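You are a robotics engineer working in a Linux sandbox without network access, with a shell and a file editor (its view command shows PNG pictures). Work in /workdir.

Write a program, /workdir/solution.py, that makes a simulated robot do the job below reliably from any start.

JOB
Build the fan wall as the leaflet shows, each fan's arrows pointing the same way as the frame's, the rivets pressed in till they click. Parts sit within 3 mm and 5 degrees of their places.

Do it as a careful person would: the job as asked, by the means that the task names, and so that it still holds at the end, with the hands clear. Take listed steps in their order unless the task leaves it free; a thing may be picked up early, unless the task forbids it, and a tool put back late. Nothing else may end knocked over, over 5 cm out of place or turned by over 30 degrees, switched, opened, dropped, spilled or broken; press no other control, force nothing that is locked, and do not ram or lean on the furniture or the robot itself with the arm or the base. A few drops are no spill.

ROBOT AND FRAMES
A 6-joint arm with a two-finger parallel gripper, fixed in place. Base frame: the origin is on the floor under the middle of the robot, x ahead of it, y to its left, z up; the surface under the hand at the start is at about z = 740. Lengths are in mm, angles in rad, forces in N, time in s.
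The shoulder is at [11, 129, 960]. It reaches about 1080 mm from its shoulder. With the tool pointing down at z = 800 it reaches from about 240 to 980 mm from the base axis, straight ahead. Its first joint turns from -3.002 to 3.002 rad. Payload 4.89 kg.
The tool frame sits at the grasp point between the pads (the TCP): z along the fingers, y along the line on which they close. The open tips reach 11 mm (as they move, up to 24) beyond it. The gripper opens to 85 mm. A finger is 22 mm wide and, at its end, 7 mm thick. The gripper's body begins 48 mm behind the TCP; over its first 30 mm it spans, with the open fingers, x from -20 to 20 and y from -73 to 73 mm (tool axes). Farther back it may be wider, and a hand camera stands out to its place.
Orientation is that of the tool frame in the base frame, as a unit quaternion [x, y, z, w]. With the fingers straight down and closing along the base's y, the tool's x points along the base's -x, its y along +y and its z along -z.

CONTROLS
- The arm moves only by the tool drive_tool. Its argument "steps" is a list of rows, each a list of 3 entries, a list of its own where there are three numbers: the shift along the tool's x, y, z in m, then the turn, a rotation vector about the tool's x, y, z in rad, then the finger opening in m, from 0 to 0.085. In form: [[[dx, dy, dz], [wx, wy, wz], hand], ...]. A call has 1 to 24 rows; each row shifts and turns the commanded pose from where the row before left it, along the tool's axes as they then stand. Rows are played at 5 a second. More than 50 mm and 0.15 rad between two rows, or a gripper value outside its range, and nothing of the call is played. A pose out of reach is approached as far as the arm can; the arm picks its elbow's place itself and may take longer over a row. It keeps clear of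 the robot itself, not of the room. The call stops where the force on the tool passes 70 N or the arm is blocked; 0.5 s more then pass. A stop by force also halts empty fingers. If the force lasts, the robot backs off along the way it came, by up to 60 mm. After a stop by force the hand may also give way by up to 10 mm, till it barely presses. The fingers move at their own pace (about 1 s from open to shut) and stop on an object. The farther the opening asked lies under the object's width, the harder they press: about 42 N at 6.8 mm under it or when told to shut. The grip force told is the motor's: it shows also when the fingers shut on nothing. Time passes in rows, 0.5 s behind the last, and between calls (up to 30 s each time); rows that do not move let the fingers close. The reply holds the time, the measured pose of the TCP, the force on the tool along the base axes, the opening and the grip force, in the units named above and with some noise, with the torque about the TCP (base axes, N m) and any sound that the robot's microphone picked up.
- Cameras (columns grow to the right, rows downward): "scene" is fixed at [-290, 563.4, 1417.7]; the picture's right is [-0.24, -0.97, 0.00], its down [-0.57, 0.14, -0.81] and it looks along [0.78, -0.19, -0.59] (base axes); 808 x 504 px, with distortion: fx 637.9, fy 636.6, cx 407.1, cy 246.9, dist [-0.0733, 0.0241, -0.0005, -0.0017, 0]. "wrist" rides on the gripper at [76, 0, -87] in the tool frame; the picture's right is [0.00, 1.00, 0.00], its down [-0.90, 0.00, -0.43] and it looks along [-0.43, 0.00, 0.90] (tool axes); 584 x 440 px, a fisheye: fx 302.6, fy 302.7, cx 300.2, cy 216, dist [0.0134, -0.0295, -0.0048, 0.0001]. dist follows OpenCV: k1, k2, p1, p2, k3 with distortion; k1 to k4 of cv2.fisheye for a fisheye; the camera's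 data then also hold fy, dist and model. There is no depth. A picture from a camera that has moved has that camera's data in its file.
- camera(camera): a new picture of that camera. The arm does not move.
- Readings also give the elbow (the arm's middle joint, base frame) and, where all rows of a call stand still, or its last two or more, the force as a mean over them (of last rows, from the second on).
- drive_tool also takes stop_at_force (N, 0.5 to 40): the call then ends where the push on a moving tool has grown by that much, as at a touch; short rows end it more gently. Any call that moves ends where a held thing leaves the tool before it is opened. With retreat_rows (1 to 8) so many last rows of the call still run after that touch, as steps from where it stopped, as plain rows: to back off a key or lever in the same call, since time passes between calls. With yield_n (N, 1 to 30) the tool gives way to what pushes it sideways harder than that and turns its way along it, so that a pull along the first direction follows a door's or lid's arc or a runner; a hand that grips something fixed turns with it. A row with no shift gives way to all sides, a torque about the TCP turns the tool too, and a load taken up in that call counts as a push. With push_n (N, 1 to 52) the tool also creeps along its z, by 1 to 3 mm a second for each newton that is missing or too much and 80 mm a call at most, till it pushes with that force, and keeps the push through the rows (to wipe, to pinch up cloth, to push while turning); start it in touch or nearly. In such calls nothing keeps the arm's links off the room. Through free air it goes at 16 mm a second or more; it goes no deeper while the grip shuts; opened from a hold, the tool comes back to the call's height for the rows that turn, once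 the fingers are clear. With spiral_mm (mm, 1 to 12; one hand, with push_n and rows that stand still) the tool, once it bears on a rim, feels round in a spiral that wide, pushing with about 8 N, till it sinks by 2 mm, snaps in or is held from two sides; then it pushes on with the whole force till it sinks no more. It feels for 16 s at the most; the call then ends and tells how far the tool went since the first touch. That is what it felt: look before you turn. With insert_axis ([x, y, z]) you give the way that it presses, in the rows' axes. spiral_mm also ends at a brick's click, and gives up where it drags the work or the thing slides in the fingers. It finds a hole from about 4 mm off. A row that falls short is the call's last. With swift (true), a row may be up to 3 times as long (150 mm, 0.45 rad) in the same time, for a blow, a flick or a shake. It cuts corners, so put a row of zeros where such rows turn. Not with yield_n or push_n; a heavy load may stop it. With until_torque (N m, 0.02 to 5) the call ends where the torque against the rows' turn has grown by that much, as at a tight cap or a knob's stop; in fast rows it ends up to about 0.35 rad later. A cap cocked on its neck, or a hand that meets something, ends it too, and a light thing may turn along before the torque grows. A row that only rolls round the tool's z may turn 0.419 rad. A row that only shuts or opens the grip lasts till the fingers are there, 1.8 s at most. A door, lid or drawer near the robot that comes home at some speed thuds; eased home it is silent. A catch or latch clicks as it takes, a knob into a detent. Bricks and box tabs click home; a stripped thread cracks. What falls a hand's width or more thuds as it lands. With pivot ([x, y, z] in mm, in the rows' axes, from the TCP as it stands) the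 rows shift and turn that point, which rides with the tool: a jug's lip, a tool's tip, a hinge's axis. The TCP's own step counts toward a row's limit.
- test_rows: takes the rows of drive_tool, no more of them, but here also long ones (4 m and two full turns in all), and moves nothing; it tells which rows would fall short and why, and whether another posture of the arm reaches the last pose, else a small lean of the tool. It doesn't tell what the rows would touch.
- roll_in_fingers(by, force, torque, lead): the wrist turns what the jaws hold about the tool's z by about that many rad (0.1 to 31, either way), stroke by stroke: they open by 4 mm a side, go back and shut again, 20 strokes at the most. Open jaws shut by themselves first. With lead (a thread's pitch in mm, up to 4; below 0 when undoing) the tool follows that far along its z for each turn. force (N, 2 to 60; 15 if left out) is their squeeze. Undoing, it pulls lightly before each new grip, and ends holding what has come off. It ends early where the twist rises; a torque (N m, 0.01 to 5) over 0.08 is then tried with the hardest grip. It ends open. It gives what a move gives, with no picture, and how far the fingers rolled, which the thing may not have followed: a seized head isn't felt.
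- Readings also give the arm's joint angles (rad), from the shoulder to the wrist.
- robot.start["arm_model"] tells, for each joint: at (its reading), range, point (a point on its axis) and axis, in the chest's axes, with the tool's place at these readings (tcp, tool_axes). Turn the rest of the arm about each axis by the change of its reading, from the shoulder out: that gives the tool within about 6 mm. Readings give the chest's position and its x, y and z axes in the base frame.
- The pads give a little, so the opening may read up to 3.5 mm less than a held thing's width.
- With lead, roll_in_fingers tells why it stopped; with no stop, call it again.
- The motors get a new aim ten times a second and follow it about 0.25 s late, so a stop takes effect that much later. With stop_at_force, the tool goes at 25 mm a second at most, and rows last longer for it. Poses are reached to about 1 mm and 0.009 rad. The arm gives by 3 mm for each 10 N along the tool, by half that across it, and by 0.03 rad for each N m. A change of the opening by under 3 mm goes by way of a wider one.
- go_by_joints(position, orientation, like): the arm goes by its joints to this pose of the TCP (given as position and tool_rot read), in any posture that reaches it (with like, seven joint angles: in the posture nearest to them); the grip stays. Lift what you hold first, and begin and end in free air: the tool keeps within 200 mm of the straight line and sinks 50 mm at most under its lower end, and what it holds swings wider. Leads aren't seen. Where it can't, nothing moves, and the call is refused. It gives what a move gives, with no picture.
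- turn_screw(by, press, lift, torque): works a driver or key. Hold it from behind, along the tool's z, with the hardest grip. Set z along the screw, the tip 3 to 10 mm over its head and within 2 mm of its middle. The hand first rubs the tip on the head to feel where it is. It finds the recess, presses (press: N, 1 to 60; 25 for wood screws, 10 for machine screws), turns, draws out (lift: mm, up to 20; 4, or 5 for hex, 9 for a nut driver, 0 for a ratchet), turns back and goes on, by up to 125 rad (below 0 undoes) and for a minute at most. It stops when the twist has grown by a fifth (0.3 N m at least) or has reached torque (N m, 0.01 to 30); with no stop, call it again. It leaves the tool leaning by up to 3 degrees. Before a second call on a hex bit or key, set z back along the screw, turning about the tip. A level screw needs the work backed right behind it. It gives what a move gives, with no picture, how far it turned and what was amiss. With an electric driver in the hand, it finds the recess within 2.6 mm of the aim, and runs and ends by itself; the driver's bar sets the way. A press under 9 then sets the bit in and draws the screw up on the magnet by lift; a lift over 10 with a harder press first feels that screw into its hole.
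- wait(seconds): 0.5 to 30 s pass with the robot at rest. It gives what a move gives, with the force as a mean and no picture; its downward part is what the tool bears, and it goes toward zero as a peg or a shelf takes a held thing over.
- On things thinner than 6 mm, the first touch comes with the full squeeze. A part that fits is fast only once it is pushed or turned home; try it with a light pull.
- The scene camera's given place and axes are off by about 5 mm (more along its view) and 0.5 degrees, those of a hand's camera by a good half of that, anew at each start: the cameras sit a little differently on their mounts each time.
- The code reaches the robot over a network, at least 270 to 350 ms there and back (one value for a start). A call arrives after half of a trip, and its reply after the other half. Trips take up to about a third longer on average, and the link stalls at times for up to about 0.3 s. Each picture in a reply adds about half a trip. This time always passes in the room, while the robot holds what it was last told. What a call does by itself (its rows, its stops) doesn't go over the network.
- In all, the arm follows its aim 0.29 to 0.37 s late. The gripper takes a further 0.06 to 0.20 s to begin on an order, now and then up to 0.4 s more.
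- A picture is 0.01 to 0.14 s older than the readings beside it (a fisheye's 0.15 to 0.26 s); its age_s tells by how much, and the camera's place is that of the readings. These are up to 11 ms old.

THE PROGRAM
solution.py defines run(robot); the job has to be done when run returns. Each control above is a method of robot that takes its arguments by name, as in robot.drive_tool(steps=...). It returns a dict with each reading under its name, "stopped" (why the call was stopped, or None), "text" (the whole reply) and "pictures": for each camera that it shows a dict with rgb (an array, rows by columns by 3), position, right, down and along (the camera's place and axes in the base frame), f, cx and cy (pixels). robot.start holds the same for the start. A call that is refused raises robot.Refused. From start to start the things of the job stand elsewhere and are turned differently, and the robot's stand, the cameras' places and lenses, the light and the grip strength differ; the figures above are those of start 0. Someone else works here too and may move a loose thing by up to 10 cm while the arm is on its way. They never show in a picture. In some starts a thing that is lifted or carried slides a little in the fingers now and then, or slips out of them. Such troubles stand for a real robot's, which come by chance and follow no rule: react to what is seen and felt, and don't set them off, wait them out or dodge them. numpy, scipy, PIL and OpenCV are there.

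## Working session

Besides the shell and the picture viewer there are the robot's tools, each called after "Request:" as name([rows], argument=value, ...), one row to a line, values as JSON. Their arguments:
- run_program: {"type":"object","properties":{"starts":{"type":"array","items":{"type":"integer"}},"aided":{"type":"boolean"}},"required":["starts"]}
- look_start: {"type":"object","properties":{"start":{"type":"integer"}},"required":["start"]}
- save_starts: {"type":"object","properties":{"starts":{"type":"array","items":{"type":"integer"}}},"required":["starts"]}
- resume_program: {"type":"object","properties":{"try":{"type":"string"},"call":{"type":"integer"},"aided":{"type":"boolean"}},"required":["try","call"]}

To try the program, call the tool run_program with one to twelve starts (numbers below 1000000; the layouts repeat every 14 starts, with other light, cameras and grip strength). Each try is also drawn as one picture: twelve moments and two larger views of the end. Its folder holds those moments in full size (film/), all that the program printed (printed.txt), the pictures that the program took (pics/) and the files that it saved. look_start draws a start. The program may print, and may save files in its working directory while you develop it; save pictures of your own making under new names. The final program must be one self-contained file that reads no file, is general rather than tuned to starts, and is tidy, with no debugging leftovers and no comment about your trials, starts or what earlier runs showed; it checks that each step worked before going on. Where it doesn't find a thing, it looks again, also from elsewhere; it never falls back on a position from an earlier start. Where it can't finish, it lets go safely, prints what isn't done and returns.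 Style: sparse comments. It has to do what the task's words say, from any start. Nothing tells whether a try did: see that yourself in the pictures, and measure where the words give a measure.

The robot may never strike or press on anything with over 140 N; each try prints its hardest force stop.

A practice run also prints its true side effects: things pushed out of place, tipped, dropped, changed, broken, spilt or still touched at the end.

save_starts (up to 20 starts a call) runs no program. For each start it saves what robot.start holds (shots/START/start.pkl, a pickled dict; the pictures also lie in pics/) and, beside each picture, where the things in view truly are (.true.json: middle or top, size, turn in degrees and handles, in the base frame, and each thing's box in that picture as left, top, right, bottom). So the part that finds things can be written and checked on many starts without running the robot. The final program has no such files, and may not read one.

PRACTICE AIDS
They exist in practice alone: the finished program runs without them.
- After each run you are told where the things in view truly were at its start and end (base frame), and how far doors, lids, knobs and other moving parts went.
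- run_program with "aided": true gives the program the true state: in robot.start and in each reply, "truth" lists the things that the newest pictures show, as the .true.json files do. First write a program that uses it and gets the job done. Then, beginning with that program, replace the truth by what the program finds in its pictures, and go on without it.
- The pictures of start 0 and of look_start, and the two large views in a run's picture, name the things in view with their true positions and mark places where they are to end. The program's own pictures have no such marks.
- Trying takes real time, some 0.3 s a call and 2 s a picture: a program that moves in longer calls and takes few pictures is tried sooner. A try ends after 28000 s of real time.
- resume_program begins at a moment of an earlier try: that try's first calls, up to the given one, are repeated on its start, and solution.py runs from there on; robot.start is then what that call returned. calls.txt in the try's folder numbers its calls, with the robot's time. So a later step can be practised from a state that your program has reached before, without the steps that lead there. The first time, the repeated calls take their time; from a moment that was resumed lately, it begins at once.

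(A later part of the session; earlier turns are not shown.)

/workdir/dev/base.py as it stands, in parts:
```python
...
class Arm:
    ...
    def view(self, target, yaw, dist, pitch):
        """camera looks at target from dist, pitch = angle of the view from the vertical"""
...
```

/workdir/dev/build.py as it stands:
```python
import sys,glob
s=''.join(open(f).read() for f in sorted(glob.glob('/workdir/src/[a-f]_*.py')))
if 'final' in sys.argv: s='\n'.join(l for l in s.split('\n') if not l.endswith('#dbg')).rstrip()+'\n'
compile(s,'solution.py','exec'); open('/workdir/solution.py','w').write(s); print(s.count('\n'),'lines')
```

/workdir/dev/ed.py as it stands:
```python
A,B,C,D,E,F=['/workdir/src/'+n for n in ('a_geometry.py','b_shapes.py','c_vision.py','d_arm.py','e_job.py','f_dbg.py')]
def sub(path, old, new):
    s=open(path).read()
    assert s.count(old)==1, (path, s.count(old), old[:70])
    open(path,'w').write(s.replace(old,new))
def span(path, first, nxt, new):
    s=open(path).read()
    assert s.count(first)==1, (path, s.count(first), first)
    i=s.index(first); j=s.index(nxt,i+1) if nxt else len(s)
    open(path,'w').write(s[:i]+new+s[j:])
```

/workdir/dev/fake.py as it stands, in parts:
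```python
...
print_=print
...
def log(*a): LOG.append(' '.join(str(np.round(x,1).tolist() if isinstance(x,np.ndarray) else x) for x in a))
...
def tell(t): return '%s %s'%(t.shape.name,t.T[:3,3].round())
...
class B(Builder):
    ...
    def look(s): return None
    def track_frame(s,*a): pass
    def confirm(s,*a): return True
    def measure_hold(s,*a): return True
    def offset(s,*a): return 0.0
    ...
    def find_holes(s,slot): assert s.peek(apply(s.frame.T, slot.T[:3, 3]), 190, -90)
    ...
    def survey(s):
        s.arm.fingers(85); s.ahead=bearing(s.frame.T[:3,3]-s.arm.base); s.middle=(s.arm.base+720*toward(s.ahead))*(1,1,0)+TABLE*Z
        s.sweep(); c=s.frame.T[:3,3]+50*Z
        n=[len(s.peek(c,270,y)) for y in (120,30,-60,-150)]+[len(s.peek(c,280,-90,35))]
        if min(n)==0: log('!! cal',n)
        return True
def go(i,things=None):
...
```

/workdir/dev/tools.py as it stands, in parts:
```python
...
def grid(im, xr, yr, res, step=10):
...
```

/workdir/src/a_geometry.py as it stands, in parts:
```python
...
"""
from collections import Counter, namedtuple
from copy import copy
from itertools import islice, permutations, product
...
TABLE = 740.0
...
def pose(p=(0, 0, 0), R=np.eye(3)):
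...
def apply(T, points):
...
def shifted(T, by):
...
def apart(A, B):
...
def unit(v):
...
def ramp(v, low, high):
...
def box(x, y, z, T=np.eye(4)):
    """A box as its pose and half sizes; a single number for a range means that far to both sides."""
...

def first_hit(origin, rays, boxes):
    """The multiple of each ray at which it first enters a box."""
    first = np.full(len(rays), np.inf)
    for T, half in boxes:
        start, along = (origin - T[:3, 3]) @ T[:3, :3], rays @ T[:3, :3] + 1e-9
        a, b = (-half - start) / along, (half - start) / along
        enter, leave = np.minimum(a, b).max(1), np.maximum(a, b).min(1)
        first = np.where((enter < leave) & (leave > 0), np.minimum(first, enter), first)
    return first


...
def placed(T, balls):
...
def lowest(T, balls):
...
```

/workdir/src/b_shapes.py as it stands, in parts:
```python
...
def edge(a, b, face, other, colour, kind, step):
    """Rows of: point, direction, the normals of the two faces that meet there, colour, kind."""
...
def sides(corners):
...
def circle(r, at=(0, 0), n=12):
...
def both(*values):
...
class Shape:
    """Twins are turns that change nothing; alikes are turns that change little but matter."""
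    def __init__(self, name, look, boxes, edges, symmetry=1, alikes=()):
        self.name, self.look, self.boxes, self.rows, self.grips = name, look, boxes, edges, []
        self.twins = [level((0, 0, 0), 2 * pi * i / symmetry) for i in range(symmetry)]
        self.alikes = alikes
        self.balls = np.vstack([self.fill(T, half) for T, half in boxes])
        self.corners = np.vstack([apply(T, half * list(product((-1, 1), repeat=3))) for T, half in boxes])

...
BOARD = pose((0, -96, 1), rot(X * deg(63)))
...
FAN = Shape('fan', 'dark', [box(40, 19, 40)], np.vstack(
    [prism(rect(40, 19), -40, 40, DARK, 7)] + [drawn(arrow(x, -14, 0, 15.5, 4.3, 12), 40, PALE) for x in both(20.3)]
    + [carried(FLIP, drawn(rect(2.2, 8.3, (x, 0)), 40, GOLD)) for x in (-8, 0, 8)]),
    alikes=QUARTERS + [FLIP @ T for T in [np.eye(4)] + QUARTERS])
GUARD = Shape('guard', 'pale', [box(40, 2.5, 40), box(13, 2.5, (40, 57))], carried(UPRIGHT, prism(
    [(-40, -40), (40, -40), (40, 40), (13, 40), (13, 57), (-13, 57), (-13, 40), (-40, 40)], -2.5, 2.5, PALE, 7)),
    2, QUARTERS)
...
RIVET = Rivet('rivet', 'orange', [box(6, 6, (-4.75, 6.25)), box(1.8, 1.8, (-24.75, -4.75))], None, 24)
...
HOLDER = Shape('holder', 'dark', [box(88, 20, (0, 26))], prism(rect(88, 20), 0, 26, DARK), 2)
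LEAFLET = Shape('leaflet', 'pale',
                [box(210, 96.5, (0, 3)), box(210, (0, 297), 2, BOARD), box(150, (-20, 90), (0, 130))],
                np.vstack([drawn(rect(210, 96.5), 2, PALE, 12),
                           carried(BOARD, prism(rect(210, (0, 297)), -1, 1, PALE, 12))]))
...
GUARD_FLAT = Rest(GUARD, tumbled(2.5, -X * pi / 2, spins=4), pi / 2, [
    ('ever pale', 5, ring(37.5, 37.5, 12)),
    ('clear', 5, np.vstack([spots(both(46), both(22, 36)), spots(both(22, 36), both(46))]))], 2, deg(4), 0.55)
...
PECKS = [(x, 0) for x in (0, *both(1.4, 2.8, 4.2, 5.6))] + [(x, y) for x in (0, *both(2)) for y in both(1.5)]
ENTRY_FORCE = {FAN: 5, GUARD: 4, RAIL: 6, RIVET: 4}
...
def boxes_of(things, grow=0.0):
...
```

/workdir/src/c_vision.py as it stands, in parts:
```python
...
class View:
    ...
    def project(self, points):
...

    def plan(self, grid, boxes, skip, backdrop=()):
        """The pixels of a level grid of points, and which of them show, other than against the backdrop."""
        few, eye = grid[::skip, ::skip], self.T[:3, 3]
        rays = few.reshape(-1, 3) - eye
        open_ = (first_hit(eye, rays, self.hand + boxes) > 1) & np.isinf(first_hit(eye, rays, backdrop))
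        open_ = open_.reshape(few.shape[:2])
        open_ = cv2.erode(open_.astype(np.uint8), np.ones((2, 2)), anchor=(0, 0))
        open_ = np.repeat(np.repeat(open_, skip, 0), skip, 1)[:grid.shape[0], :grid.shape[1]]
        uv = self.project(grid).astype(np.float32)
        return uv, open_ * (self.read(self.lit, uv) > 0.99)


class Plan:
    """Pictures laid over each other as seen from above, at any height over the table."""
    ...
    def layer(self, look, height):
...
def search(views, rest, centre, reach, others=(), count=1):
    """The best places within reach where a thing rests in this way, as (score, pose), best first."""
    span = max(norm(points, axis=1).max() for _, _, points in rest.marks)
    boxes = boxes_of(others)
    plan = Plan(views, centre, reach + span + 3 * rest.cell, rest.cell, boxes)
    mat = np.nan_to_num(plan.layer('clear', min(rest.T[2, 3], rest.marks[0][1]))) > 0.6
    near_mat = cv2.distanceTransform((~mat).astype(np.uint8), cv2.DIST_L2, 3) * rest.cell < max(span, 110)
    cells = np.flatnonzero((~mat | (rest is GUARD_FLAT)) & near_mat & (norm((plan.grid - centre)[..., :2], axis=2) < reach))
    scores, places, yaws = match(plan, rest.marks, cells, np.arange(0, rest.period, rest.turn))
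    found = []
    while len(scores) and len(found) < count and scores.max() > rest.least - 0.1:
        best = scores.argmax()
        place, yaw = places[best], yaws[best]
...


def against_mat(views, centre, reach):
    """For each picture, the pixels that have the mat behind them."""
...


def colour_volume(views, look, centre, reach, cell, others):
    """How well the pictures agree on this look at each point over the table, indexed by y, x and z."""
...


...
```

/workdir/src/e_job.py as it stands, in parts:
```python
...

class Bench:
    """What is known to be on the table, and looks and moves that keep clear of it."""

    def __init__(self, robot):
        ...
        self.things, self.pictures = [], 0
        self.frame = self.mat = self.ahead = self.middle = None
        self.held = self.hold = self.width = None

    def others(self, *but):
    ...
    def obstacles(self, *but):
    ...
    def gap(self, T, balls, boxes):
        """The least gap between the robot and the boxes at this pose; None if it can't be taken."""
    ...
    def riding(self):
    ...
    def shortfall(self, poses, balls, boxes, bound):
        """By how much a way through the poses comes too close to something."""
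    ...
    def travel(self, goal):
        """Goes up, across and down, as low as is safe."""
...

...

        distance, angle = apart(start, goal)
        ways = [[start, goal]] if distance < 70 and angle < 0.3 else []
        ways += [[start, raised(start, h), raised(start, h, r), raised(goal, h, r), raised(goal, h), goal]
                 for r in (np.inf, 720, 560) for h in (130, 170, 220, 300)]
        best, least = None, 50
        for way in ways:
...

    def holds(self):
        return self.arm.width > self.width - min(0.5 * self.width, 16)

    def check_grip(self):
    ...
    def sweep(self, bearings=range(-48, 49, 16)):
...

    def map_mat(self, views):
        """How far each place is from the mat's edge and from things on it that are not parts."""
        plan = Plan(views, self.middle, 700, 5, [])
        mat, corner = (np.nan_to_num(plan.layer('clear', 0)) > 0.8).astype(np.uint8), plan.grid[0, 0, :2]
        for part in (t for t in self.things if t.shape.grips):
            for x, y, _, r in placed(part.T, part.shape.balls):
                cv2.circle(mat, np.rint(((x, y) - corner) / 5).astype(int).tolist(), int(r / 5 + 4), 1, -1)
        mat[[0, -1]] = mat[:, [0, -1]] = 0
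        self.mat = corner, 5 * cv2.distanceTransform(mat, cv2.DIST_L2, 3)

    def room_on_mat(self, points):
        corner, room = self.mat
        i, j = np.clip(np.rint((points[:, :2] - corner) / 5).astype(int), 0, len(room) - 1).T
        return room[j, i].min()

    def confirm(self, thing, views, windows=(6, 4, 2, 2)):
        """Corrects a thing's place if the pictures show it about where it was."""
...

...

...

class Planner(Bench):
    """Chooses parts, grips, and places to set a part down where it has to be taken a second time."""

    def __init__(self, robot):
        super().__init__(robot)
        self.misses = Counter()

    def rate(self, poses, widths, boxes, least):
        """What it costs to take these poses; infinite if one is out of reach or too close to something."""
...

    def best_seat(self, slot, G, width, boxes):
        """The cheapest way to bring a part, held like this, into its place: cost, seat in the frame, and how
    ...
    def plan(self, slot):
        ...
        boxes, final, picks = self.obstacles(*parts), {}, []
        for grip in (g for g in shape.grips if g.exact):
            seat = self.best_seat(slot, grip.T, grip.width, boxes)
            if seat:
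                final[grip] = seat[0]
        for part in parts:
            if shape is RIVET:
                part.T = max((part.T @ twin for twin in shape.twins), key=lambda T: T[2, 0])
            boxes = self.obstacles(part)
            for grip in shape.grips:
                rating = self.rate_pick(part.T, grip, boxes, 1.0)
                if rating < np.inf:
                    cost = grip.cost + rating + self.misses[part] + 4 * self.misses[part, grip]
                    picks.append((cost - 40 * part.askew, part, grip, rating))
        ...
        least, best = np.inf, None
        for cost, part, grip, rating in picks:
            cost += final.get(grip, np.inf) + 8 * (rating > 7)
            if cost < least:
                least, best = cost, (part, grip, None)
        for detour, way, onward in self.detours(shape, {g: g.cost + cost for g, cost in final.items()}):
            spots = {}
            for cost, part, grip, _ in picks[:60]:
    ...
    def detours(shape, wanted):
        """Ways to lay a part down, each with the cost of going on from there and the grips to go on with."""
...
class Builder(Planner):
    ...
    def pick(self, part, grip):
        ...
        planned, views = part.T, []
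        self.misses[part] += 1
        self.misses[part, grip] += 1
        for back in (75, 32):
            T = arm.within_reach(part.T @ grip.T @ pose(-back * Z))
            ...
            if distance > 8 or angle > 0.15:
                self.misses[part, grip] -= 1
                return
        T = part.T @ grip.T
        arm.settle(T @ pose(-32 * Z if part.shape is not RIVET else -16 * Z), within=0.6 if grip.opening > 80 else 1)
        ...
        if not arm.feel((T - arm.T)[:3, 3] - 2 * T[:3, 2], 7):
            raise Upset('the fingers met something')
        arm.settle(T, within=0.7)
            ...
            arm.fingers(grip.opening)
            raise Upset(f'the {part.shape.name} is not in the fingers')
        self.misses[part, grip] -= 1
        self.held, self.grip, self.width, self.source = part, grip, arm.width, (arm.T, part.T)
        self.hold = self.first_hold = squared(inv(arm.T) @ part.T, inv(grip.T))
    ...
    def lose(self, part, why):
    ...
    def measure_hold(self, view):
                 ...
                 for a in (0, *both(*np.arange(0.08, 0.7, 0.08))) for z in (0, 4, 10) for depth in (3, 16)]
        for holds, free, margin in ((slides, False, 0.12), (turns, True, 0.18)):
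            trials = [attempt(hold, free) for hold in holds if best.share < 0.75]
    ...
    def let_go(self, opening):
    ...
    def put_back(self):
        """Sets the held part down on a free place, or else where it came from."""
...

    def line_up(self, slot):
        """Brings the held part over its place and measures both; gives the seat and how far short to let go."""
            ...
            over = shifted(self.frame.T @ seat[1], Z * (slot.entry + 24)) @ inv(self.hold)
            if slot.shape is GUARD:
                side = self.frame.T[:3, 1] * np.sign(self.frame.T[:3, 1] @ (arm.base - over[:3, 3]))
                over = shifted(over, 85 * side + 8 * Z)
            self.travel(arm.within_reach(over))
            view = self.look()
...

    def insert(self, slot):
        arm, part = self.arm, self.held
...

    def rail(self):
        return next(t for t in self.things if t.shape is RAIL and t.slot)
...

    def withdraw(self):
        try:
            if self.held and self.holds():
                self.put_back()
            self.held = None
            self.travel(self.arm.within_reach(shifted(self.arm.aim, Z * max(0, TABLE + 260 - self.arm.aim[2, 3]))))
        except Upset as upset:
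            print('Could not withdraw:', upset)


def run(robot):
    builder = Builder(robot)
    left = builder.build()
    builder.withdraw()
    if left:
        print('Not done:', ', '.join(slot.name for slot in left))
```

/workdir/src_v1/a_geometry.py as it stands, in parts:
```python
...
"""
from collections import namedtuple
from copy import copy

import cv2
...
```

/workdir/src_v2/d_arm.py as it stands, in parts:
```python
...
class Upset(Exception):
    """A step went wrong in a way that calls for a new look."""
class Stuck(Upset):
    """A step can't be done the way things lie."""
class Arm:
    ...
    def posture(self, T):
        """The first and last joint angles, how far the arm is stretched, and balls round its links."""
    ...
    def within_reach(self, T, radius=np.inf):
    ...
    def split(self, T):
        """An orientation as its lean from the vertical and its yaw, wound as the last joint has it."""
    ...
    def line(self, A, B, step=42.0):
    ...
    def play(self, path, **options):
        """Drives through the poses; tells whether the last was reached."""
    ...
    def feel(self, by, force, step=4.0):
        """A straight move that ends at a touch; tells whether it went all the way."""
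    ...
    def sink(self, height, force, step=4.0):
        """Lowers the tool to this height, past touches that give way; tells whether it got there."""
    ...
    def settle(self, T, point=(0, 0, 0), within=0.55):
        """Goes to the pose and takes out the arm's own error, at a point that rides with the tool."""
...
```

```bash
cd /workdir; cat > /tmp/e1.py <<'EOF'
exec(open('/workdir/dev/ed.py').read())
span(E,'    def insert(self, slot):','    def rail(self):','''    def peck(self, slot, home, clear, short):
        """Lowers the held part from this far over its place till it stops; gives how far it still has to go."""
        arm, force, start = self.arm, ENTRY_FORCE[slot.shape], shifted(home, clear * Z)
        far = apart(arm.T, start)[0] > 14
        if far:
            self.travel(arm.within_reach(shifted(start, 19 * Z)))
        if not far or arm.feel((start - arm.T)[:3, 3], force):
            arm.settle(start, apply(self.hold, slot.tip))
            self.check_grip()
            if arm.sink(home[2, 3] + max(0, slot.entry - 8), force, 1.5):
                arm.sink(home[2, 3] + (short or (0 if slot.shape is RIVET else -5)), 10)
        self.check_grip()
        return (arm.T - home)[2, 3]

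    def insert(self, slot):
        """Feels for the opening, and lets the part go once it is well inside."""
        arm, part = self.arm, self.held
        for pecks in (PECKS[:3], PECKS[:9], PECKS):
            seat, short = self.line_up(slot)
            place, clear = self.frame.T @ self.play @ seat, slot.entry + 5
            home = place @ inv(self.hold)
            across = unit(home[:3, 1] * (1, 1, 0))
            doubt = max(0, apply(home @ self.first_hold, slot.tip)[2] - apply(place, slot.tip)[2])
            enough = slot.entry - 16 - doubt if slot.entry > 50 else slot.entry / 2
            for x, y in pecks:
                left = self.peck(slot, shifted(home, x * np.cross(across, Z) + y * across), clear, short)
                log('  entry', (x, y), 'left %.1f' % left, 'short', short, 'doubt %.1f' % doubt)  #dbg
                if left < enough:
                    arm.go(shifted(arm.aim, Z * bool(arm.stopped)))
                    self.let_go(self.width + slot.release)
                    part.slot, part.askew, part.T = slot, False, place
                    return
                clear = max(clear, left + 4)
                arm.feel(Z * (clear + 3 - left), 30)
                if left > slot.entry + 3 and pecks is not PECKS:
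                    break
        raise Stuck(f'{slot.name} does not go in')

''')
sub(E,'''            if slot.shape is GUARD:
                side = self.frame.T[:3, 1] * np.sign(self.frame.T[:3, 1] @ (arm.base - over[:3, 3]))
                over = shifted(over, 85 * side + 8 * Z)
''','''            if slot.shape is GUARD:
                over = self.beside(over)
''')
sub(E,'''    def line_up(self, slot):''','''    def beside(self, T):
        """A pose to one side of the frame, where the held part shows against the mat."""
        relief, boxes = self.relief(), self.obstacles()
        poses = [shifted(T, side + 8 * Z) for side in both(85 * self.frame.T[:3, 1])]
        return min(poses, key=lambda P: relief.harm((P @ self.hold)[:3, 3]) + 20 * ((self.gap(
            P, self.riding(), boxes) or 0) < 20) + 0.01 * norm(P[:3, 3] - self.arm.base))

    def line_up(self, slot):''')
# carrying
sub(E,'''        distance, angle = apart(start, goal)
        ways = [[start, goal]] if distance < 70 and angle < 0.3 else []
''','''        distance, angle = apart(start, goal)
        ways = [[start, goal]] if distance < 70 and angle < 0.3 else []
        if self.held and not ways and self.carry(start, goal):
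            return
''')
sub(E,'''    def holds(self):''','''    def relief(self):
        return Relief(self.chart, self.inland, self.others())

    def carry(self, start, goal):
        """Takes the held part low over the table, and where it can, round things and away from the edge."""
        arm, balls, boxes, relief = self.arm, self.riding(), self.obstacles(), self.relief()
        a, b = start[:3, 3], np.r_[goal[:2, 3], start[2, 3]]
        turns = arm.line(start, goal)
        vias = [(a + b) / 2 + (x, y, 0) for x, y in product(range(-420, 421, 70), repeat=2)]
        vias = [a] + [p for p in vias if norm(p - a) + norm(p - b) < norm(a - b) + 190]
        ways = []
        for via, T in product(vias, (start, turns[len(turns) // 2], goal)):
            T = pose(via, T[:3, :3])
            if arm.posture(T):
                way = np.array([start] + arm.line(start, T, 40) + arm.line(T, pose(b, goal[:3, :3]), 40))
                way[-1, 2, 3] = goal[2, 3]
                way[:, 2, 3] = relief.heights(way, balls)
                places = (way @ self.hold)[:, :3, 3]
                fall = places[:, 2] - (start @ self.hold)[2, 3] + lowest(start @ self.hold, self.held.shape.balls)
                ways.append((relief.harm(places) @ (fall - TABLE + 20), list(way)))
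        for _, way in sorted(ways, key=lambda w: w[0])[:40]:
            if self.shortfall([start, *way, goal], balls, boxes, 1) < 1:
                log('  carry', len(way), 'heights', [round(lowest(T, balls) - TABLE) for T in way], 'to', goal[:3, 3])  #dbg
                arm.play(arm.line(arm.aim, way[0]) + way + way[-1:])
                self.check_grip()
                arm.go(goal)
                self.check_grip()
                return True
        return False

    def holds(self):''')
span(E,'    def map_mat(self, views):','    def confirm(self','''    def map_mat(self, views):
        """How far each place is from the mat's edge, and from that or a thing on it that is not a part."""
        plan = Plan(views, self.middle, 700, Chart.cell, [])
        mat, self.chart = (np.nan_to_num(plan.layer('clear', 0)) > 0.8).astype(np.uint8), Chart(plan.grid)
        self.inland = self.chart.depth(cv2.fillConvexPoly(np.zeros_like(mat), outline_of(mat), 1))
        for part in (t for t in self.things if t.shape.grips):
            for ball in placed(part.T, part.shape.balls):
                cv2.circle(mat, self.chart.cells(ball).tolist(), int(ball[3] / Chart.cell + 4), 1, -1)
        self.room = self.chart.depth(mat)

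    def room_on_mat(self, points):
        return self.chart.read(self.room, points).min()

''')
sub(E,"self.frame = self.mat = self.ahead = self.middle = None","self.frame = self.ahead = self.middle = self.chart = self.room = self.inland = None")
sub(E,'''class Bench:
''','''class Chart:
    """The grid that maps of the table share."""
    cell = 5

    def __init__(self, grid):
        self.corner, self.size = grid[0, 0, :2], len(grid)

    def cells(self, points):
        return np.clip(np.rint((points[..., :2] - self.corner) / self.cell), 0, self.size - 1).astype(np.int32)

    def read(self, image, points):
        cells = self.cells(points)
        return image[cells[..., 1], cells[..., 0]]

    def depth(self, mask):
        """How far inside the mask each place is."""
        padded = np.pad(mask.astype(np.uint8), 1)
        return self.cell * cv2.distanceTransform(padded, cv2.DIST_L2, 3)[1:-1, 1:-1]


class Relief:
    """How high things stand near each place, and how much harm a part could do or come to if it fell there."""

    def __init__(self, chart, inland, things):
        height = np.zeros(inland.shape, np.float32)
        for corners in sorted((corners_of(*b) for b in boxes_of(things)), key=lambda c: c[:, 2].max()):
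            cv2.fillConvexPoly(height, cv2.convexHull(chart.cells(corners)), corners[:, 2].max() - TABLE)
        self.near = [cv2.dilate(height, cv2.getStructuringElement(cv2.MORPH_ELLIPSE, (n, n))) for n in (17, 33)]
        self.danger = 11 - 2 * ramp(chart.depth(height == 0), 30, 110) - 8 * ramp(inland, 50, 170)
        self.chart = chart

    def harm(self, points):
        return self.chart.read(self.danger, points)

    def heights(self, way, balls):
        """The least heights along a way that keep the balls clear; neither end goes lower than it is."""
        points = balls[:, :3] @ way[:, :3, :3].transpose(0, 2, 1) + way[:, None, :3, 3]
        under = np.where(balls[:, 3] < 18, *(self.chart.read(near, points) for near in self.near))
        lift = (TABLE + np.maximum(under + 26, 32) - points[..., 2] + balls[:, 3]).max(1)
        lift[[0, -1]] = np.maximum(lift[[0, -1]], 0)
        steps = np.arange(len(way))
        return (way[:, 2, 3] + lift - 26 * np.maximum(abs(steps - steps[:, None]) - 1, 0)).max(1)


class Bench:
''')
sub(A,'''def first_hit(''','''def corners_of(T, half):
    return apply(T, half * list(product((-1, 1), repeat=3)))


def first_hit(''')
sub(B,"self.corners = np.vstack([apply(T, half * list(product((-1, 1), repeat=3))) for T, half in boxes])","self.corners = np.vstack([corners_of(*b) for b in boxes])")
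span(C,'def against_mat(','def colour_volume','''def outline_of(mask):
    """The cells at the corners of the hull of a mask's largest piece."""
    _, labels, sizes, _ = cv2.connectedComponentsWithStats(mask.astype(np.uint8), None, 4)
    piece = labels == (1 + sizes[1:, 4].argmax() if len(sizes) > 1 else 0)
    return cv2.convexHull(np.argwhere(piece)[:, ::-1].astype(np.int32))[:, 0]


def against_mat(views, centre, reach):
    """For each picture, the pixels that have the mat behind them."""
    plan = Plan(views, centre, reach, 8, [])
    i, j = outline_of(plan.layer('clear', 0) > 0.8).T
    rim = np.vstack([np.linspace(a, b, 12) for a, b in sides(plan.grid[j, i])])
    return [cv2.fillPoly(np.zeros_like(view.lit), [view.project(rim).astype(np.int32)], 1) for view in views]


''')
sub(C,'''    cells = np.flatnonzero((~mat | (rest is GUARD_FLAT)) & near_mat & (norm((plan.grid - centre)[..., :2], axis=2) < reach))
''','''    in_reach = norm((plan.grid - centre)[..., :2], axis=2) < reach
    cells = np.flatnonzero((~mat | (rest is GUARD_FLAT)) & near_mat & in_reach)
''')
# misses by place
sub(E,"self.misses = Counter()","self.misses = []")
sub(E,'''            boxes = self.obstacles(part)
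            for grip in shape.grips:''','''            boxes = self.obstacles(part)
            missed = [grip for place, grip in self.misses if norm(place - part.T[:3, 3]) < 25]
            for grip in shape.grips:''')
sub(E,"cost = grip.cost + rating + self.misses[part] + 4 * self.misses[part, grip]","cost = grip.cost + rating + len(missed) + 4 * missed.count(grip)")
sub(E,'''        self.misses[part] += 1
        self.misses[part, grip] += 1
''','''        self.misses.append((part.T[:3, 3], grip))
''')
sub(E,'''                self.misses[part, grip] -= 1
                return
''','''                self.misses.pop()
                return
''')
sub(E,'''            raise Upset(f'the {part.shape.name} is not in the fingers')
        self.misses[part, grip] -= 1
''','''            self.lose(part, 'is not in the fingers')
        self.misses.pop()
''')
sub(E,'''            raise Upset('the fingers met something')''','''            self.lose(part, 'could not be reached')''')
sub(A,"from collections import Counter, namedtuple\n","from collections import namedtuple\nfrom contextlib import suppress\n")
span(E,'    def withdraw(self):','def run(robot)','''    def withdraw(self):
        """Lets go of what is held, on a free place or else right below, and raises the hand."""
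        arm = self.arm
        with suppress(Upset):
            if self.held and self.holds():
                self.put_back()
        with suppress(Upset):
            if self.held and self.holds():
                arm.sink(TABLE, 4)
                self.let_go(self.grip.opening)
        self.held = None
        with suppress(Upset):
            self.travel(arm.within_reach(shifted(arm.aim, Z * max(0, TABLE + 260 - arm.aim[2, 3]))))


''')
sub(E,"for holds, free, margin in ((slides, False, 0.12), (turns, True, 0.18)):","for holds, free, margin in ((slides, False, 0.12), (turns, True, 0.25 if part.shape is RIVET else 0.18)):")
# fake: chart
sub('/workdir/dev/fake.py',"        s.sweep(); c=s.frame","""        g=Plan([],s.middle,700,5,[]).grid; s.chart=Chart(g); f=s.frame.T; n=f[:3,1]*np.sign(f[:3,1]@(f[:3,3]-s.arm.base)); s.inland=np.maximum(0,(g-s.rail0)@n+90).astype(np.float32)
        s.sweep(); c=s.frame""")
EOF
python /tmp/e1.py && python dev/build.py && cat dev/lib.py | head -30 && time python dev/fake.py 0,1 carry travel | cut -c1-200 | grep -v "^  travel 0" | head -90
```

```text
1829 lines
import sys,glob,json,time,cv2,numpy as np
for f in sorted(glob.glob('/workdir/src/[a-e]_*.py')): exec(compile(open(f).read(),f,'exec'))
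def pic(path):
    c=json.load(open(path.replace('.png','.json'))); c['rgb']=cv2.imread(path)[:,:,::-1].copy(); return c
def draw(view,things,sc=1.5,others=()):
    im=cv2.resize(np.clip(view.rgb,0,255).astype(np.uint8)[:,:,::-1],None,fx=sc,fy=sc,interpolation=cv2.INTER_CUBIC)
    for t in things:
        P,seen,ac,tr,_=find_edges(view,t,boxes_of([o for o in list(things)+list(others) if o is not t],1.5),2)
        if not len(P): continue
        uv=view.project(P); ok=(abs(((seen-uv)*ac).sum(1))<.9)&(tr>0)
        for u,o in zip(uv,ok): cv2.circle(im,tuple(np.rint(((u+.5)*sc-.5)*8).astype(int).tolist()),6,(0,0,255) if o else (255,0,255),-1,cv2.LINE_AA,3)
    return im
def mont(ims,cols,out='v/a.png'):
    h=max(i.shape[0] for i in ims); w=max(i.shape[1] for i in ims)
    ims=[cv2.copyMakeBorder(i,0,h-i.shape[0],0,w-i.shape[1],0) for i in ims]
    while len(ims)%cols: ims.append(ims[0]*0)
    cv2.imwrite('/workdir/'+out,np.vstack([np.hstack(ims[i:i+cols]) for i in range(0,len(ims),cols)]))
0 left [] rows 1612 18s stops 1 short [] []
  carry 13 heights [32, 32, 32, 32, 32, 33, 59, 85, 111, 111, 111, 111, 111] to [433.2, 555.5, 917.3]
  carry 16 heights [32, 32, 32, 32, 32, 32, 32, 54, 80, 106, 111, 111, 111, 111, 111, 111] to [506.0, 489.9, 917.4]
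  carry 10 heights [32, 32, 32, 32, 33, 59, 85, 111, 111, 111] to [578.8, 424.4, 917.4]
  carry 25 heights [129, 129, 129, 129, 129, 111, 111, 111, 111, 85, 59, 33, 32, 32, 32, 32, 32, 32, 32, 32, 39, 65, 91, 117, 117] to [472.4, 599.0, 963.6]
  carry 5 heights [117, 117, 111, 111, 111] to [415.5, 535.8, 955.6]
  carry 16 heights [129, 129, 129, 129, 103, 77, 51, 32, 32, 32, 32, 39, 65, 91, 117, 117] to [545.1, 533.4, 963.5]
  carry 5 heights [117, 117, 111, 111, 111] to [488.3, 470.3, 955.5]
  carry 11 heights [45, 45, 45, 43, 43, 43, 39, 65, 91, 117, 117] to [618.0, 467.8, 963.5]
  carry 5 heights [117, 117, 111, 111, 111] to [561.1, 404.7, 955.5]
  carry 5 heights [101, 127, 127, 127, 127] to [506.0, 489.9, 897.1]
  carry 26 heights [48, 47, 33, 33, 32, 32, 32, 32, 32, 33, 33, 33, 33, 33, 33, 33, 34, 60, 85, 111, 111, 111, 109, 113, 113, 113] to [383.9, 573.9, 894.2]
  carry 21 heights [32, 32, 32, 34, 34, 34, 33, 33, 33, 33, 46, 71, 97, 106, 116, 125, 135, 136, 145, 136, 127] to [453.2, 512.0, 893.1]
  carry 19 heights [53, 53, 54, 54, 54, 54, 52, 50, 46, 71, 96, 121, 121, 121, 126, 127, 128, 145, 138] to [533.7, 440.0, 894.3]
  carry 16 heights [32, 32, 32, 32, 32, 32, 32, 32, 32, 32, 32, 32, 32, 32, 47, 47] to [830.6, 345.2, 812.4]
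  carry 25 heights [32, 33, 33, 33, 32, 32, 32, 32, 32, 33, 33, 33, 33, 33, 33, 33, 39, 65, 90, 106, 106, 121, 121, 124, 119] to [602.4, 377.2, 894.3]
1 left [] rows 1757 12s stops 3 short [] []
  carry 17 heights [120, 120, 120, 120, 120, 120, 120, 120, 120, 120, 120, 111, 111, 111, 111, 111, 111] to [519.4, 541.2, 917.3]
  carry 41 heights [32, 32, 32, 32, 32, 32, 32, 32, 32, 32, 32, 32, 32, 32, 32, 32, 32, 32, 32, 32, 32, 32, 32, 32, 32, 32, 32, 32, 32, 32, 33, 59, 85, 111, 111, 111, 111, 111, 111, 111, 111] to [451.
  carry 13 heights [32, 32, 32, 32, 32, 33, 59, 85, 111, 111, 111, 111, 111] to [383.3, 682.2, 917.3]
  carry 5 heights [112, 112, 91, 117, 117] to [599.7, 618.6, 963.6]
  carry 5 heights [117, 117, 111, 111, 111] to [538.5, 559.6, 955.6]
  carry 8 heights [129, 129, 103, 77, 65, 91, 117, 117] to [531.6, 689.1, 963.6]
  carry 5 heights [117, 117, 111, 111, 111] to [470.5, 630.0, 955.6]
  carry 5 heights [117, 117, 111, 111, 111] to [402.3, 700.6, 955.6]
  carry 30 heights [111, 127, 127, 127, 127, 127, 127, 127, 127, 127, 127, 127, 127, 127, 127, 127, 127, 127, 127, 127, 127, 127, 127, 127, 127, 127, 127, 127, 127, 127] to [451.4, 611.7, 897.1]
  carry 27 heights [32, 33, 33, 33, 32, 33, 35, 36, 38, 39, 40, 40, 41, 33, 33, 41, 40, 46, 45, 45, 70, 96, 121, 121, 119, 116, 113] to [539.6, 492.5, 894.3]
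  carry 29 heights [32, 33, 33, 33, 32, 32, 32, 40, 41, 40, 40, 39, 38, 37, 36, 35, 34, 33, 37, 43, 49, 68, 92, 113, 125, 125, 125, 138, 138] to [475.5, 559.9, 894.2]
  carry 11 heights [72, 75, 101, 127, 149, 175, 201, 201, 201, 201, 201] to [581.2, 665.9, 810.0]
  carry 25 heights [62, 66, 69, 73, 72, 74, 74, 74, 68, 71, 71, 78, 85, 93, 100, 107, 114, 121, 127, 127, 146, 146, 146, 143, 139] to [400.4, 637.5, 894.3]
  carry 7 heights [32, 32, 32, 32, 32, 47, 47] to [801.1, 386.7, 811.6]
  carry 27 heights [108, 107, 81, 54, 34, 33, 33, 33, 33, 33, 33, 32, 36, 45, 56, 81, 99, 105, 115, 127, 133, 146, 146, 144, 138, 119, 107] to [335.1, 703.8, 893.0]
real	0m32.856s
user	0m32.820s
sys	0m0.132s
```

```bash
cd /workdir; cat > /tmp/e2.py <<'EOF'
exec(open('/workdir/dev/ed.py').read())
sub(E,"        self.near = [cv2.dilate(height, cv2.getStructuringElement(cv2.MORPH_ELLIPSE, (n, n))) for n in (17, 33)]",
"        self.near = [cv2.dilate(height, cv2.getStructuringElement(cv2.MORPH_ELLIPSE, (n, n))) for n in (13, 17, 33)]")
sub(E,"under = np.where(balls[:, 3] < 18, *(self.chart.read(near, points) for near in self.near))",
"under = np.choose(np.digitize(balls[:, 3], (7, 18)), [self.chart.read(near, points) for near in self.near])")
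sub(B,"""LEAFLET = Shape('leaflet', 'pale',
                [box(210, 96.5, (0, 3)), box(210, (0, 297), 2, BOARD), box(150, (-20, 90), (0, 130))],
""","""LEAFLET = Shape('leaflet', 'pale', [box(210, 96.5, (0, 3)), box(150, (-20, 90), (0, 130))]
                + [box(210, y, 2, BOARD) for y in ((0, 70), (70, 150), (150, 297))],
""")
span(E,'    def best_seat(self','    def plan(self','''    def seats(self, slot, G, width, boxes):
        """The ways to bring a part, held like this, into its place."""
        for short in (0, 6, 12) if slot.entry > 50 else [0]:
            options = []
            for seat in (slot.T @ twin for twin in slot.shape.twins):
                T = shifted(self.frame.T @ seat @ G, short * Z)
                if T[2, 2] < -0.45:
                    poses = [shifted(T, Z * (slot.entry + 6 - short)), T, T @ pose(-20 * Z)]
                    cost = self.rate(poses, (width, width + slot.release), boxes, 0.5)
                    along = abs(T[:3, 2] @ self.frame.T[:3, 0]) if slot.shape is RIVET else 0
                    if cost < np.inf:
                        options.append(Seat(cost + 8 * along + short, seat, short, self.arm.split(T)[3]))
            if options:
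                return options
        return []

    def best_seat(self, seats, start):
        """The cheapest of the seats, counting the turn of the hand that it takes from this pose."""
        yaw = self.arm.split(start)[3]
        seats = [seat._replace(cost=seat.cost + 0.7 * abs(seat.yaw - yaw)) for seat in seats]
        return min(seats, key=lambda seat: seat.cost)

''')
sub(E,'''        for grip in (g for g in shape.grips if g.exact):
            seat = self.best_seat(slot, grip.T, grip.width, boxes)
            if seat:
                final[grip] = seat[0]
''','''        for grip in (g for g in shape.grips if g.exact):
            seats = self.seats(slot, grip.T, grip.width, boxes)
            if seats:
                final[grip] = seats
''')
sub(E,'''        for cost, part, grip, rating in picks:
            cost += final.get(grip, np.inf) + 8 * (rating > 7)
            if cost < least:
                least, best = cost, (part, grip, None)
        for detour, way, onward in self.detours(shape, {g: g.cost + cost for g, cost in final.items()}):
''','''        for cost, part, grip, rating in (p for p in picks if p[2] in final):
            cost += self.best_seat(final[grip], part.T @ grip.T).cost + 8 * (rating > 7)
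            if cost < least:
                least, best = cost, (part, grip, None)
        wanted = {grip: grip.cost + 1.5 + min(seat.cost for seat in seats) for grip, seats in final.items()}
        for detour, way, onward in self.detours(shape, wanted):
''')
sub(E,'''class Planner(Bench):
''','''# A seat is a part's pose in the frame; short is how far above it the fingers have to let go.
Seat = namedtuple('Seat', 'cost T short yaw')


class Planner(Bench):
''')
span(E,'    def line_up(self, slot):','    def peck(self','''    def seat_for(self, slot):
        seats = self.seats(slot, inv(self.hold), self.width, self.obstacles())
        if not seats:
            raise Stuck(f'{slot.name} is out of reach')
        return self.best_seat(seats, self.arm.aim)

    def line_up(self, slot):
        """Brings the held part to its place and measures both."""
        over = shifted(self.frame.T @ self.seat_for(slot).T, Z * (slot.entry + 24)) @ inv(self.hold)
        self.travel(self.arm.within_reach(self.beside(over) if slot.shape is GUARD else over))
        view = self.look()
        if not self.measure_hold(view) and slot.shape is FAN:
            raise Stuck('the fan sits unclearly in the fingers')
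        if slot.shape is not RIVET:
            self.track_frame([view])
        elif self.offset(self.rail(), [view]) is None:
            self.find_holes(slot)

''')
sub(E,'''            seat, short = self.line_up(slot)
            place, clear = self.frame.T @ self.play @ seat, slot.entry + 5
''','''            self.line_up(slot)
            seat = self.seat_for(slot)
            place, clear = self.frame.T @ self.play @ seat.T, slot.entry + 5
''')
sub(E,"y * across), clear, short)","y * across), clear, seat.short)")
sub(E,"'short', short, 'doubt","'short', seat.short, 'doubt")
EOF
python /tmp/e2.py && python dev/build.py && (time python dev/fake.py 0,1,2,3,4,5,6 carry > /tmp/f1.txt & python dev/fake.py 7,8,9,10,11,12,13 carry > /tmp/f2.txt; wait; grep -h left /tmp/f1.txt /tmp/f2.txt; head -34 /tmp/f1.txt | cut -c1-170)
```

```text
1838 lines
0 left [] rows 1554 20s stops 1 short [] []
1 left [] rows 1739 18s stops 3 short [] []
2 left [] rows 1484 13s stops 0 short [] []
3 left [] rows 1638 13s stops 2 short [] []
4 left [] rows 1612 17s stops 1 short [] []
5 left [] rows 1495 11s stops 0 short [] []
6 left [] rows 1481 13s stops 0 short [] []
7 left [] rows 1751 24s stops 3 short [] []
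8 left [] rows 1545 17s stops 1 short [] []
9 left [] rows 1667 17s stops 2 short [] []
10 left [] rows 1733 16s stops 3 short [] []
11 left [] rows 1692 17s stops 3 short [] []
12 left [] rows 1637 13s stops 1 short [] []
13 left [] rows 1464 10s stops 0 short [] []
0 left [] rows 1554 20s stops 1 short [] []
  carry 5 heights [59, 85, 111, 111, 111] to [433.2, 555.5, 917.4]
  carry 14 heights [32, 32, 32, 33, 59, 85, 111, 111, 111, 111, 111, 111, 111, 111] to [506.0, 489.9, 917.4]
  carry 16 heights [32, 32, 32, 32, 32, 32, 32, 32, 32, 33, 59, 85, 111, 111, 111, 111] to [578.9, 424.3, 917.4]
  carry 18 heights [129, 129, 129, 129, 129, 103, 77, 51, 43, 32, 32, 32, 32, 39, 65, 91, 117, 117] to [472.3, 599.0, 963.6]
  carry 5 heights [117, 117, 111, 111, 111] to [415.4, 535.8, 955.6]
  carry 16 heights [129, 129, 129, 129, 103, 77, 51, 32, 32, 32, 32, 39, 65, 91, 117, 117] to [545.2, 533.4, 963.6]
  carry 5 heights [117, 117, 111, 111, 111] to [488.3, 470.2, 955.6]
  carry 11 heights [45, 45, 45, 43, 43, 32, 39, 65, 91, 117, 117] to [618.0, 467.8, 963.6]
  carry 5 heights [117, 117, 111, 111, 111] to [561.1, 404.6, 955.6]
  carry 5 heights [85, 111, 127, 127, 127] to [506.0, 489.9, 897.1]
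  carry 26 heights [32, 33, 33, 33, 32, 32, 32, 32, 32, 33, 33, 33, 33, 33, 33, 33, 33, 32, 32, 57, 83, 91, 108, 113, 113, 113] to [383.9, 573.9, 894.3]
  carry 21 heights [32, 32, 32, 34, 34, 33, 33, 33, 33, 33, 46, 71, 97, 106, 116, 125, 135, 136, 145, 136, 127] to [453.1, 512.0, 893.0]
  carry 19 heights [53, 53, 54, 54, 54, 54, 52, 50, 43, 58, 84, 109, 121, 121, 126, 127, 128, 145, 138] to [533.7, 440.0, 894.3]
  carry 16 heights [32, 32, 32, 32, 32, 32, 32, 32, 32, 32, 32, 32, 32, 32, 47, 47] to [830.6, 345.2, 812.3]
  carry 25 heights [32, 33, 33, 33, 32, 32, 32, 32, 32, 33, 33, 33, 33, 33, 33, 33, 39, 65, 90, 106, 106, 121, 121, 119, 114] to [602.4, 377.2, 894.3]
1 left [] rows 1739 18s stops 3 short [] []
  carry 17 heights [32, 32, 32, 32, 32, 32, 32, 32, 33, 59, 85, 111, 111, 111, 111, 111, 111] to [519.4, 541.2, 917.3]
  carry 21 heights [32, 32, 32, 32, 32, 32, 32, 32, 32, 32, 32, 33, 59, 85, 111, 111, 111, 111, 111, 111, 111] to [451.4, 611.6, 917.3]
  carry 7 heights [32, 32, 32, 32, 32, 45, 45] to [275.7, 804.1, 837.4]
  carry 13 heights [32, 32, 32, 32, 32, 33, 59, 85, 111, 111, 111, 111, 111] to [383.3, 682.2, 917.4]
  carry 5 heights [45, 65, 91, 117, 117] to [599.7, 618.6, 963.6]
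  carry 5 heights [117, 117, 111, 111, 111] to [538.5, 559.6, 955.6]
  carry 8 heights [45, 45, 45, 45, 65, 91, 117, 117] to [531.6, 689.1, 963.6]
  carry 5 heights [117, 117, 111, 111, 111] to [470.5, 630.0, 955.6]
  carry 11 heights [45, 45, 45, 45, 45, 43, 43, 65, 91, 117, 117] to [463.5, 759.6, 963.6]
  carry 5 heights [117, 117, 111, 111, 111] to [402.4, 700.5, 955.6]
  carry 5 heights [85, 111, 111, 127, 127] to [451.3, 611.7, 897.1]
  carry 26 heights [32, 33, 33, 33, 32, 32, 32, 33, 33, 33, 33, 33, 33, 33, 33, 32, 32, 32, 39, 46, 53, 67, 87, 113, 113, 113] to [539.6, 492.5, 894.3]
  carry 29 heights [32, 33, 33, 33, 32, 32, 32, 32, 32, 32, 32, 32, 32, 32, 33, 33, 46, 46, 46, 67, 92, 112, 122, 133, 133, 133, 130, 140, 138] to [475.5, 559.9, 894.3]
  carry 12 heights [72, 75, 75, 75, 75, 70, 70, 70, 70, 70, 70, 70] to [581.2, 666.0, 809.9]
  carry 25 heights [62, 66, 69, 73, 72, 74, 74, 74, 68, 71, 71, 78, 85, 93, 100, 107, 114, 121, 127, 127, 127, 146, 146, 143, 139] to [400.5, 637.6, 894.2]
  carry 7 heights [32, 32, 32, 32, 32, 47, 47] to [801.1, 386.7, 811.5]
  carry 21 heights [32, 46, 45, 46, 47, 46, 45, 44, 64, 72, 80, 88, 97, 107, 116, 116, 126, 127, 127, 118, 108] to [335.2, 703.8, 893.0]
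real	1m48.176s
user	1m40.018s
sys	0m0.108s
```

```bash
cd /workdir; cat > /tmp/e3.py <<'EOF'
exec(open('/workdir/dev/ed.py').read())
sub(E,"for n in (13, 17, 33)]","for n in (11, 17, 33)]")
sub(E,"if self.shortfall([start, *way, goal], balls, boxes, 1) < 1:","if self.shortfall([start, *way, goal], balls, boxes, 5) < 5:")
EOF
python /tmp/e3.py && python dev/build.py && (time python dev/fake.py 0,1,2,3,4,5,6 tumble carry > /tmp/f1.txt & python dev/fake.py 7,8,9,10,11,12,13 tumble carry > /tmp/f2.txt; wait; grep -h left /tmp/f1.txt /tmp/f2.txt; python dev/fake.py 0 carry | cut -c1-150 | head -9)
```

```text
1838 lines
   fan 9 3   guard 10 0   top rail 12 0   rivet 13 00 left [] rows 2044 28s stops 6 short [] []
   fan 8 4   guard 10 0   top rail 11 0   rivet 13 01 left [] rows 2044 26s stops 6 short [] []
   fan 9 1   guard 10 1   top rail 12 1   rivet 13 02 left [] rows 1930 16s stops 5 short [] []
   fan 9 0   guard 10 2   top rail 11 0   rivet 13 03 left [] rows 1964 17s stops 5 short [] []
   fan 9 5   guard 10 1   top rail 12 0   rivet 13 04 left [] rows 2042 24s stops 6 short [] []
   fan 9 4   guard 10 0   top rail 11 1   rivet 13 05 left [] rows 1934 13s stops 5 short [] []
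   fan 8 4   guard 10 1   top rail 12 1   rivet 13 06 left [] rows 1844 22s stops 4 short [] []
   fan 9 3   guard 10 0   top rail 11 0   rivet 13 07 left [] rows 2179 25s stops 8 short [] []
   fan 9 1   guard 10 2   top rail 12 0   rivet 13 08 left [] rows 1867 26s stops 5 short [] ['!! no clear way']
   fan 8 6   guard 10 2   top rail 12 0   rivet 13 09 left [] rows 2093 19s stops 6 short [] []
   fan 9 5   guard 10 3   top rail 12 0   rivet 13 010 left [] rows 2222 20s stops 8 short [] []
   fan 8 1   guard 10 1   top rail 12 1   rivet 13 011 left [] rows 2007 19s stops 6 short [] []
   fan 9 1   guard 10 2   top rail 11 1   rivet 13 012 left [] rows 1993 28s stops 5 short [] []
   fan 9 5   guard 10 0   top rail 11 1   rivet 13 013 left [] rows 1989 15s stops 5 short [] []
0 left [] rows 1555 12s stops 1 short [] []
  carry 5 heights [59, 85, 111, 111, 111] to [433.2, 555.5, 917.4]
  carry 14 heights [32, 32, 32, 33, 59, 85, 111, 111, 111, 111, 111, 111, 111, 111] to [506.0, 489.9, 917.4]
  carry 16 heights [32, 32, 32, 32, 32, 32, 32, 32, 32, 33, 59, 85, 111, 111, 111, 111] to [578.9, 424.3, 917.4]
  carry 18 heights [129, 129, 129, 129, 129, 103, 77, 51, 43, 32, 32, 32, 32, 39, 65, 91, 117, 117] to [472.3, 599.0, 963.6]
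  carry 5 heights [117, 117, 111, 111, 111] to [415.4, 535.8, 955.6]
  carry 16 heights [129, 129, 129, 129, 103, 77, 51, 32, 32, 32, 32, 39, 65, 91, 117, 117] to [545.2, 533.4, 963.6]
  carry 5 heights [117, 117, 111, 111, 111] to [488.3, 470.2, 955.6]
  carry 11 heights [45, 45, 43, 43, 43, 32, 39, 65, 91, 117, 117] to [618.0, 467.8, 963.6]
real	2m30.159s
user	2m23.482s
sys	0m0.092s
```

```bash
cd /workdir; cat > /tmp/e4.py <<'EOF'
exec(open('/workdir/dev/ed.py').read())
sub(E,'''        vias = [a] + [p for p in vias if norm(p - a) + norm(p - b) < norm(a - b) + 190]
''','''        vias = [p for p in vias if norm(p - a) + norm(p - b) < norm(a - b) + 190]
        vias += [a + out * unit(np.cross(start[:3, 1], Z)) for out in (0, *both(80, 130))]
''')
EOF
python /tmp/e4.py && python dev/build.py && (python dev/fake.py 0 carry | cut -c1-150 | head -9 &  python dev/fake.py 8 tumble == plan '!!' carry travel | grep -B8 -A5 '^!!' | cut -c1-200; wait)
```

```text
1839 lines
0 left [] rows 1547 20s stops 1 short [] []
  carry 5 heights [59, 85, 111, 111, 111] to [433.2, 555.5, 917.4]
  carry 14 heights [32, 32, 32, 33, 59, 85, 111, 111, 111, 111, 111, 111, 111, 111] to [506.0, 489.9, 917.4]
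  carry 16 heights [32, 32, 32, 32, 32, 32, 32, 32, 32, 33, 59, 85, 111, 111, 111, 111] to [578.9, 424.3, 917.4]
  carry 18 heights [129, 129, 129, 129, 129, 103, 77, 51, 43, 32, 32, 32, 32, 39, 65, 91, 117, 117] to [472.3, 599.0, 963.6]
  carry 5 heights [117, 117, 111, 111, 111] to [415.4, 535.8, 955.6]
  carry 11 heights [45, 59, 85, 111, 111, 111, 111, 111, 111, 117, 117] to [545.2, 533.4, 963.6]
  carry 5 heights [117, 117, 111, 111, 111] to [488.3, 470.2, 955.6]
  carry 11 heights [45, 45, 43, 43, 43, 32, 39, 65, 91, 117, 117] to [618.0, 467.8, 963.6]
  plan guard [698. 302. 786.] w 5 cost 0.0 z [0.0, 0.0, -1.0] None
  travel 0 short 0.0 to [698.0, 302.0, 927.6]
== guard 2
  carry 11 heights [45, 45, 45, 45, 43, 43, 39, 65, 91, 117, 117] to [472.2, 544.3, 963.6]
  carry 5 heights [117, 117, 111, 111, 111] to [408.0, 488.5, 955.6]
== guard 2
== guard 3
  plan guard [788. 122. 742.] w 26 cost 8.0 z [-0.2, -0.8, -0.6] None
!! no clear way
== guard 3
  plan guard [788. 122. 742.] w 26 cost 8.0 z [-0.2, -0.7, -0.7] None
  travel 0 short 0.0 to [814.0, 229.8, 819.3]
== guard 3
  carry 22 heights [41, 41, 41, 40, 40, 39, 38, 38, 37, 36, 34, 34, 46, 46, 45, 45, 43, 43, 59, 87, 115, 117] to [518.6, 454.7, 954.8]
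```

```bash
cd /workdir; cat > /tmp/t.py <<'EOF'
import sys; sys.argv=['x']
exec(open('/workdir/dev/fake.py').read().split("if __name__")[0])
oh=Relief.heights
def h(s,way,balls):
    r=oh(s,way,balls)
    b=go.b
    if b.held.shape is GUARD and not any(t.slot and t.shape is GUARD for t in b.things) and h.n<400:
        h.n+=1
        if r[0]<880:
            w=way.copy(); w[:,2,3]=r
            print_(len(way), r[:8].round(), b.shortfall([way[0],*w,way[-1]],balls,b.obstacles(),500))
    return r
h.n=0
Relief.heights=h
go(0)
EOF
python /tmp/t.py | head -20
```

```text
0 left [] rows 1547 16s stops 1 short [] []
```

```bash
cd /workdir; cat > /tmp/t.py <<'EOF'
import sys; sys.argv=['x']
exec(open('/workdir/dev/fake.py').read().split("if __name__")[0])
oh=Relief.heights
def h(s,way,balls):
    r=oh(s,way,balls)
    b=go.b
    if b.held.shape is GUARD and h.n<1:
        h.n+=1
        pts=placed(way[0],balls)
        under = np.choose(np.digitize(balls[:, 3], (7, 18)), [s.chart.read(near, pts) for near in s.near])
        lift=TABLE+np.maximum(under+26,32)-pts[:,2]+balls[:,3]
        k=np.argsort(-lift)[:4]; print_(np.c_[pts[k],under[k],lift[k]].round(1)); print_([tell(t) for t in b.things])
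    return r
h.n=0
Relief.heights=h
go(0)
EOF
python /tmp/t.py | head -20
```

```text
[[715.  199.5 768.5   2.5  19.   19. ]
 [725.  195.6 768.5   2.5  19.   19. ]
 [735.  191.8 768.5   2.5  19.   19. ]
 [745.  187.9 768.5   2.5  19.   19. ]]
['frame [498. 481. 740.]', 'fan [506. 490. 784.]', 'guard [750. 186. 786.]', 'fan [579. 424. 784.]', 'guard [766. 228. 786.]', 'fan [433. 555. 784.]', 'guard [782. 270. 786.]', 'top rail [389. 399. 740.]', 'rivet [540. 250. 748.]', 'rivet [567. 183. 748.]', 'rivet [726. 408. 748.]', 'rivet [902. 371. 748.]', 'holder [661. 166. 740.]', 'rack [766. 228. 740.]']
0 left [] rows 1547 12s stops 1 short [] []
```

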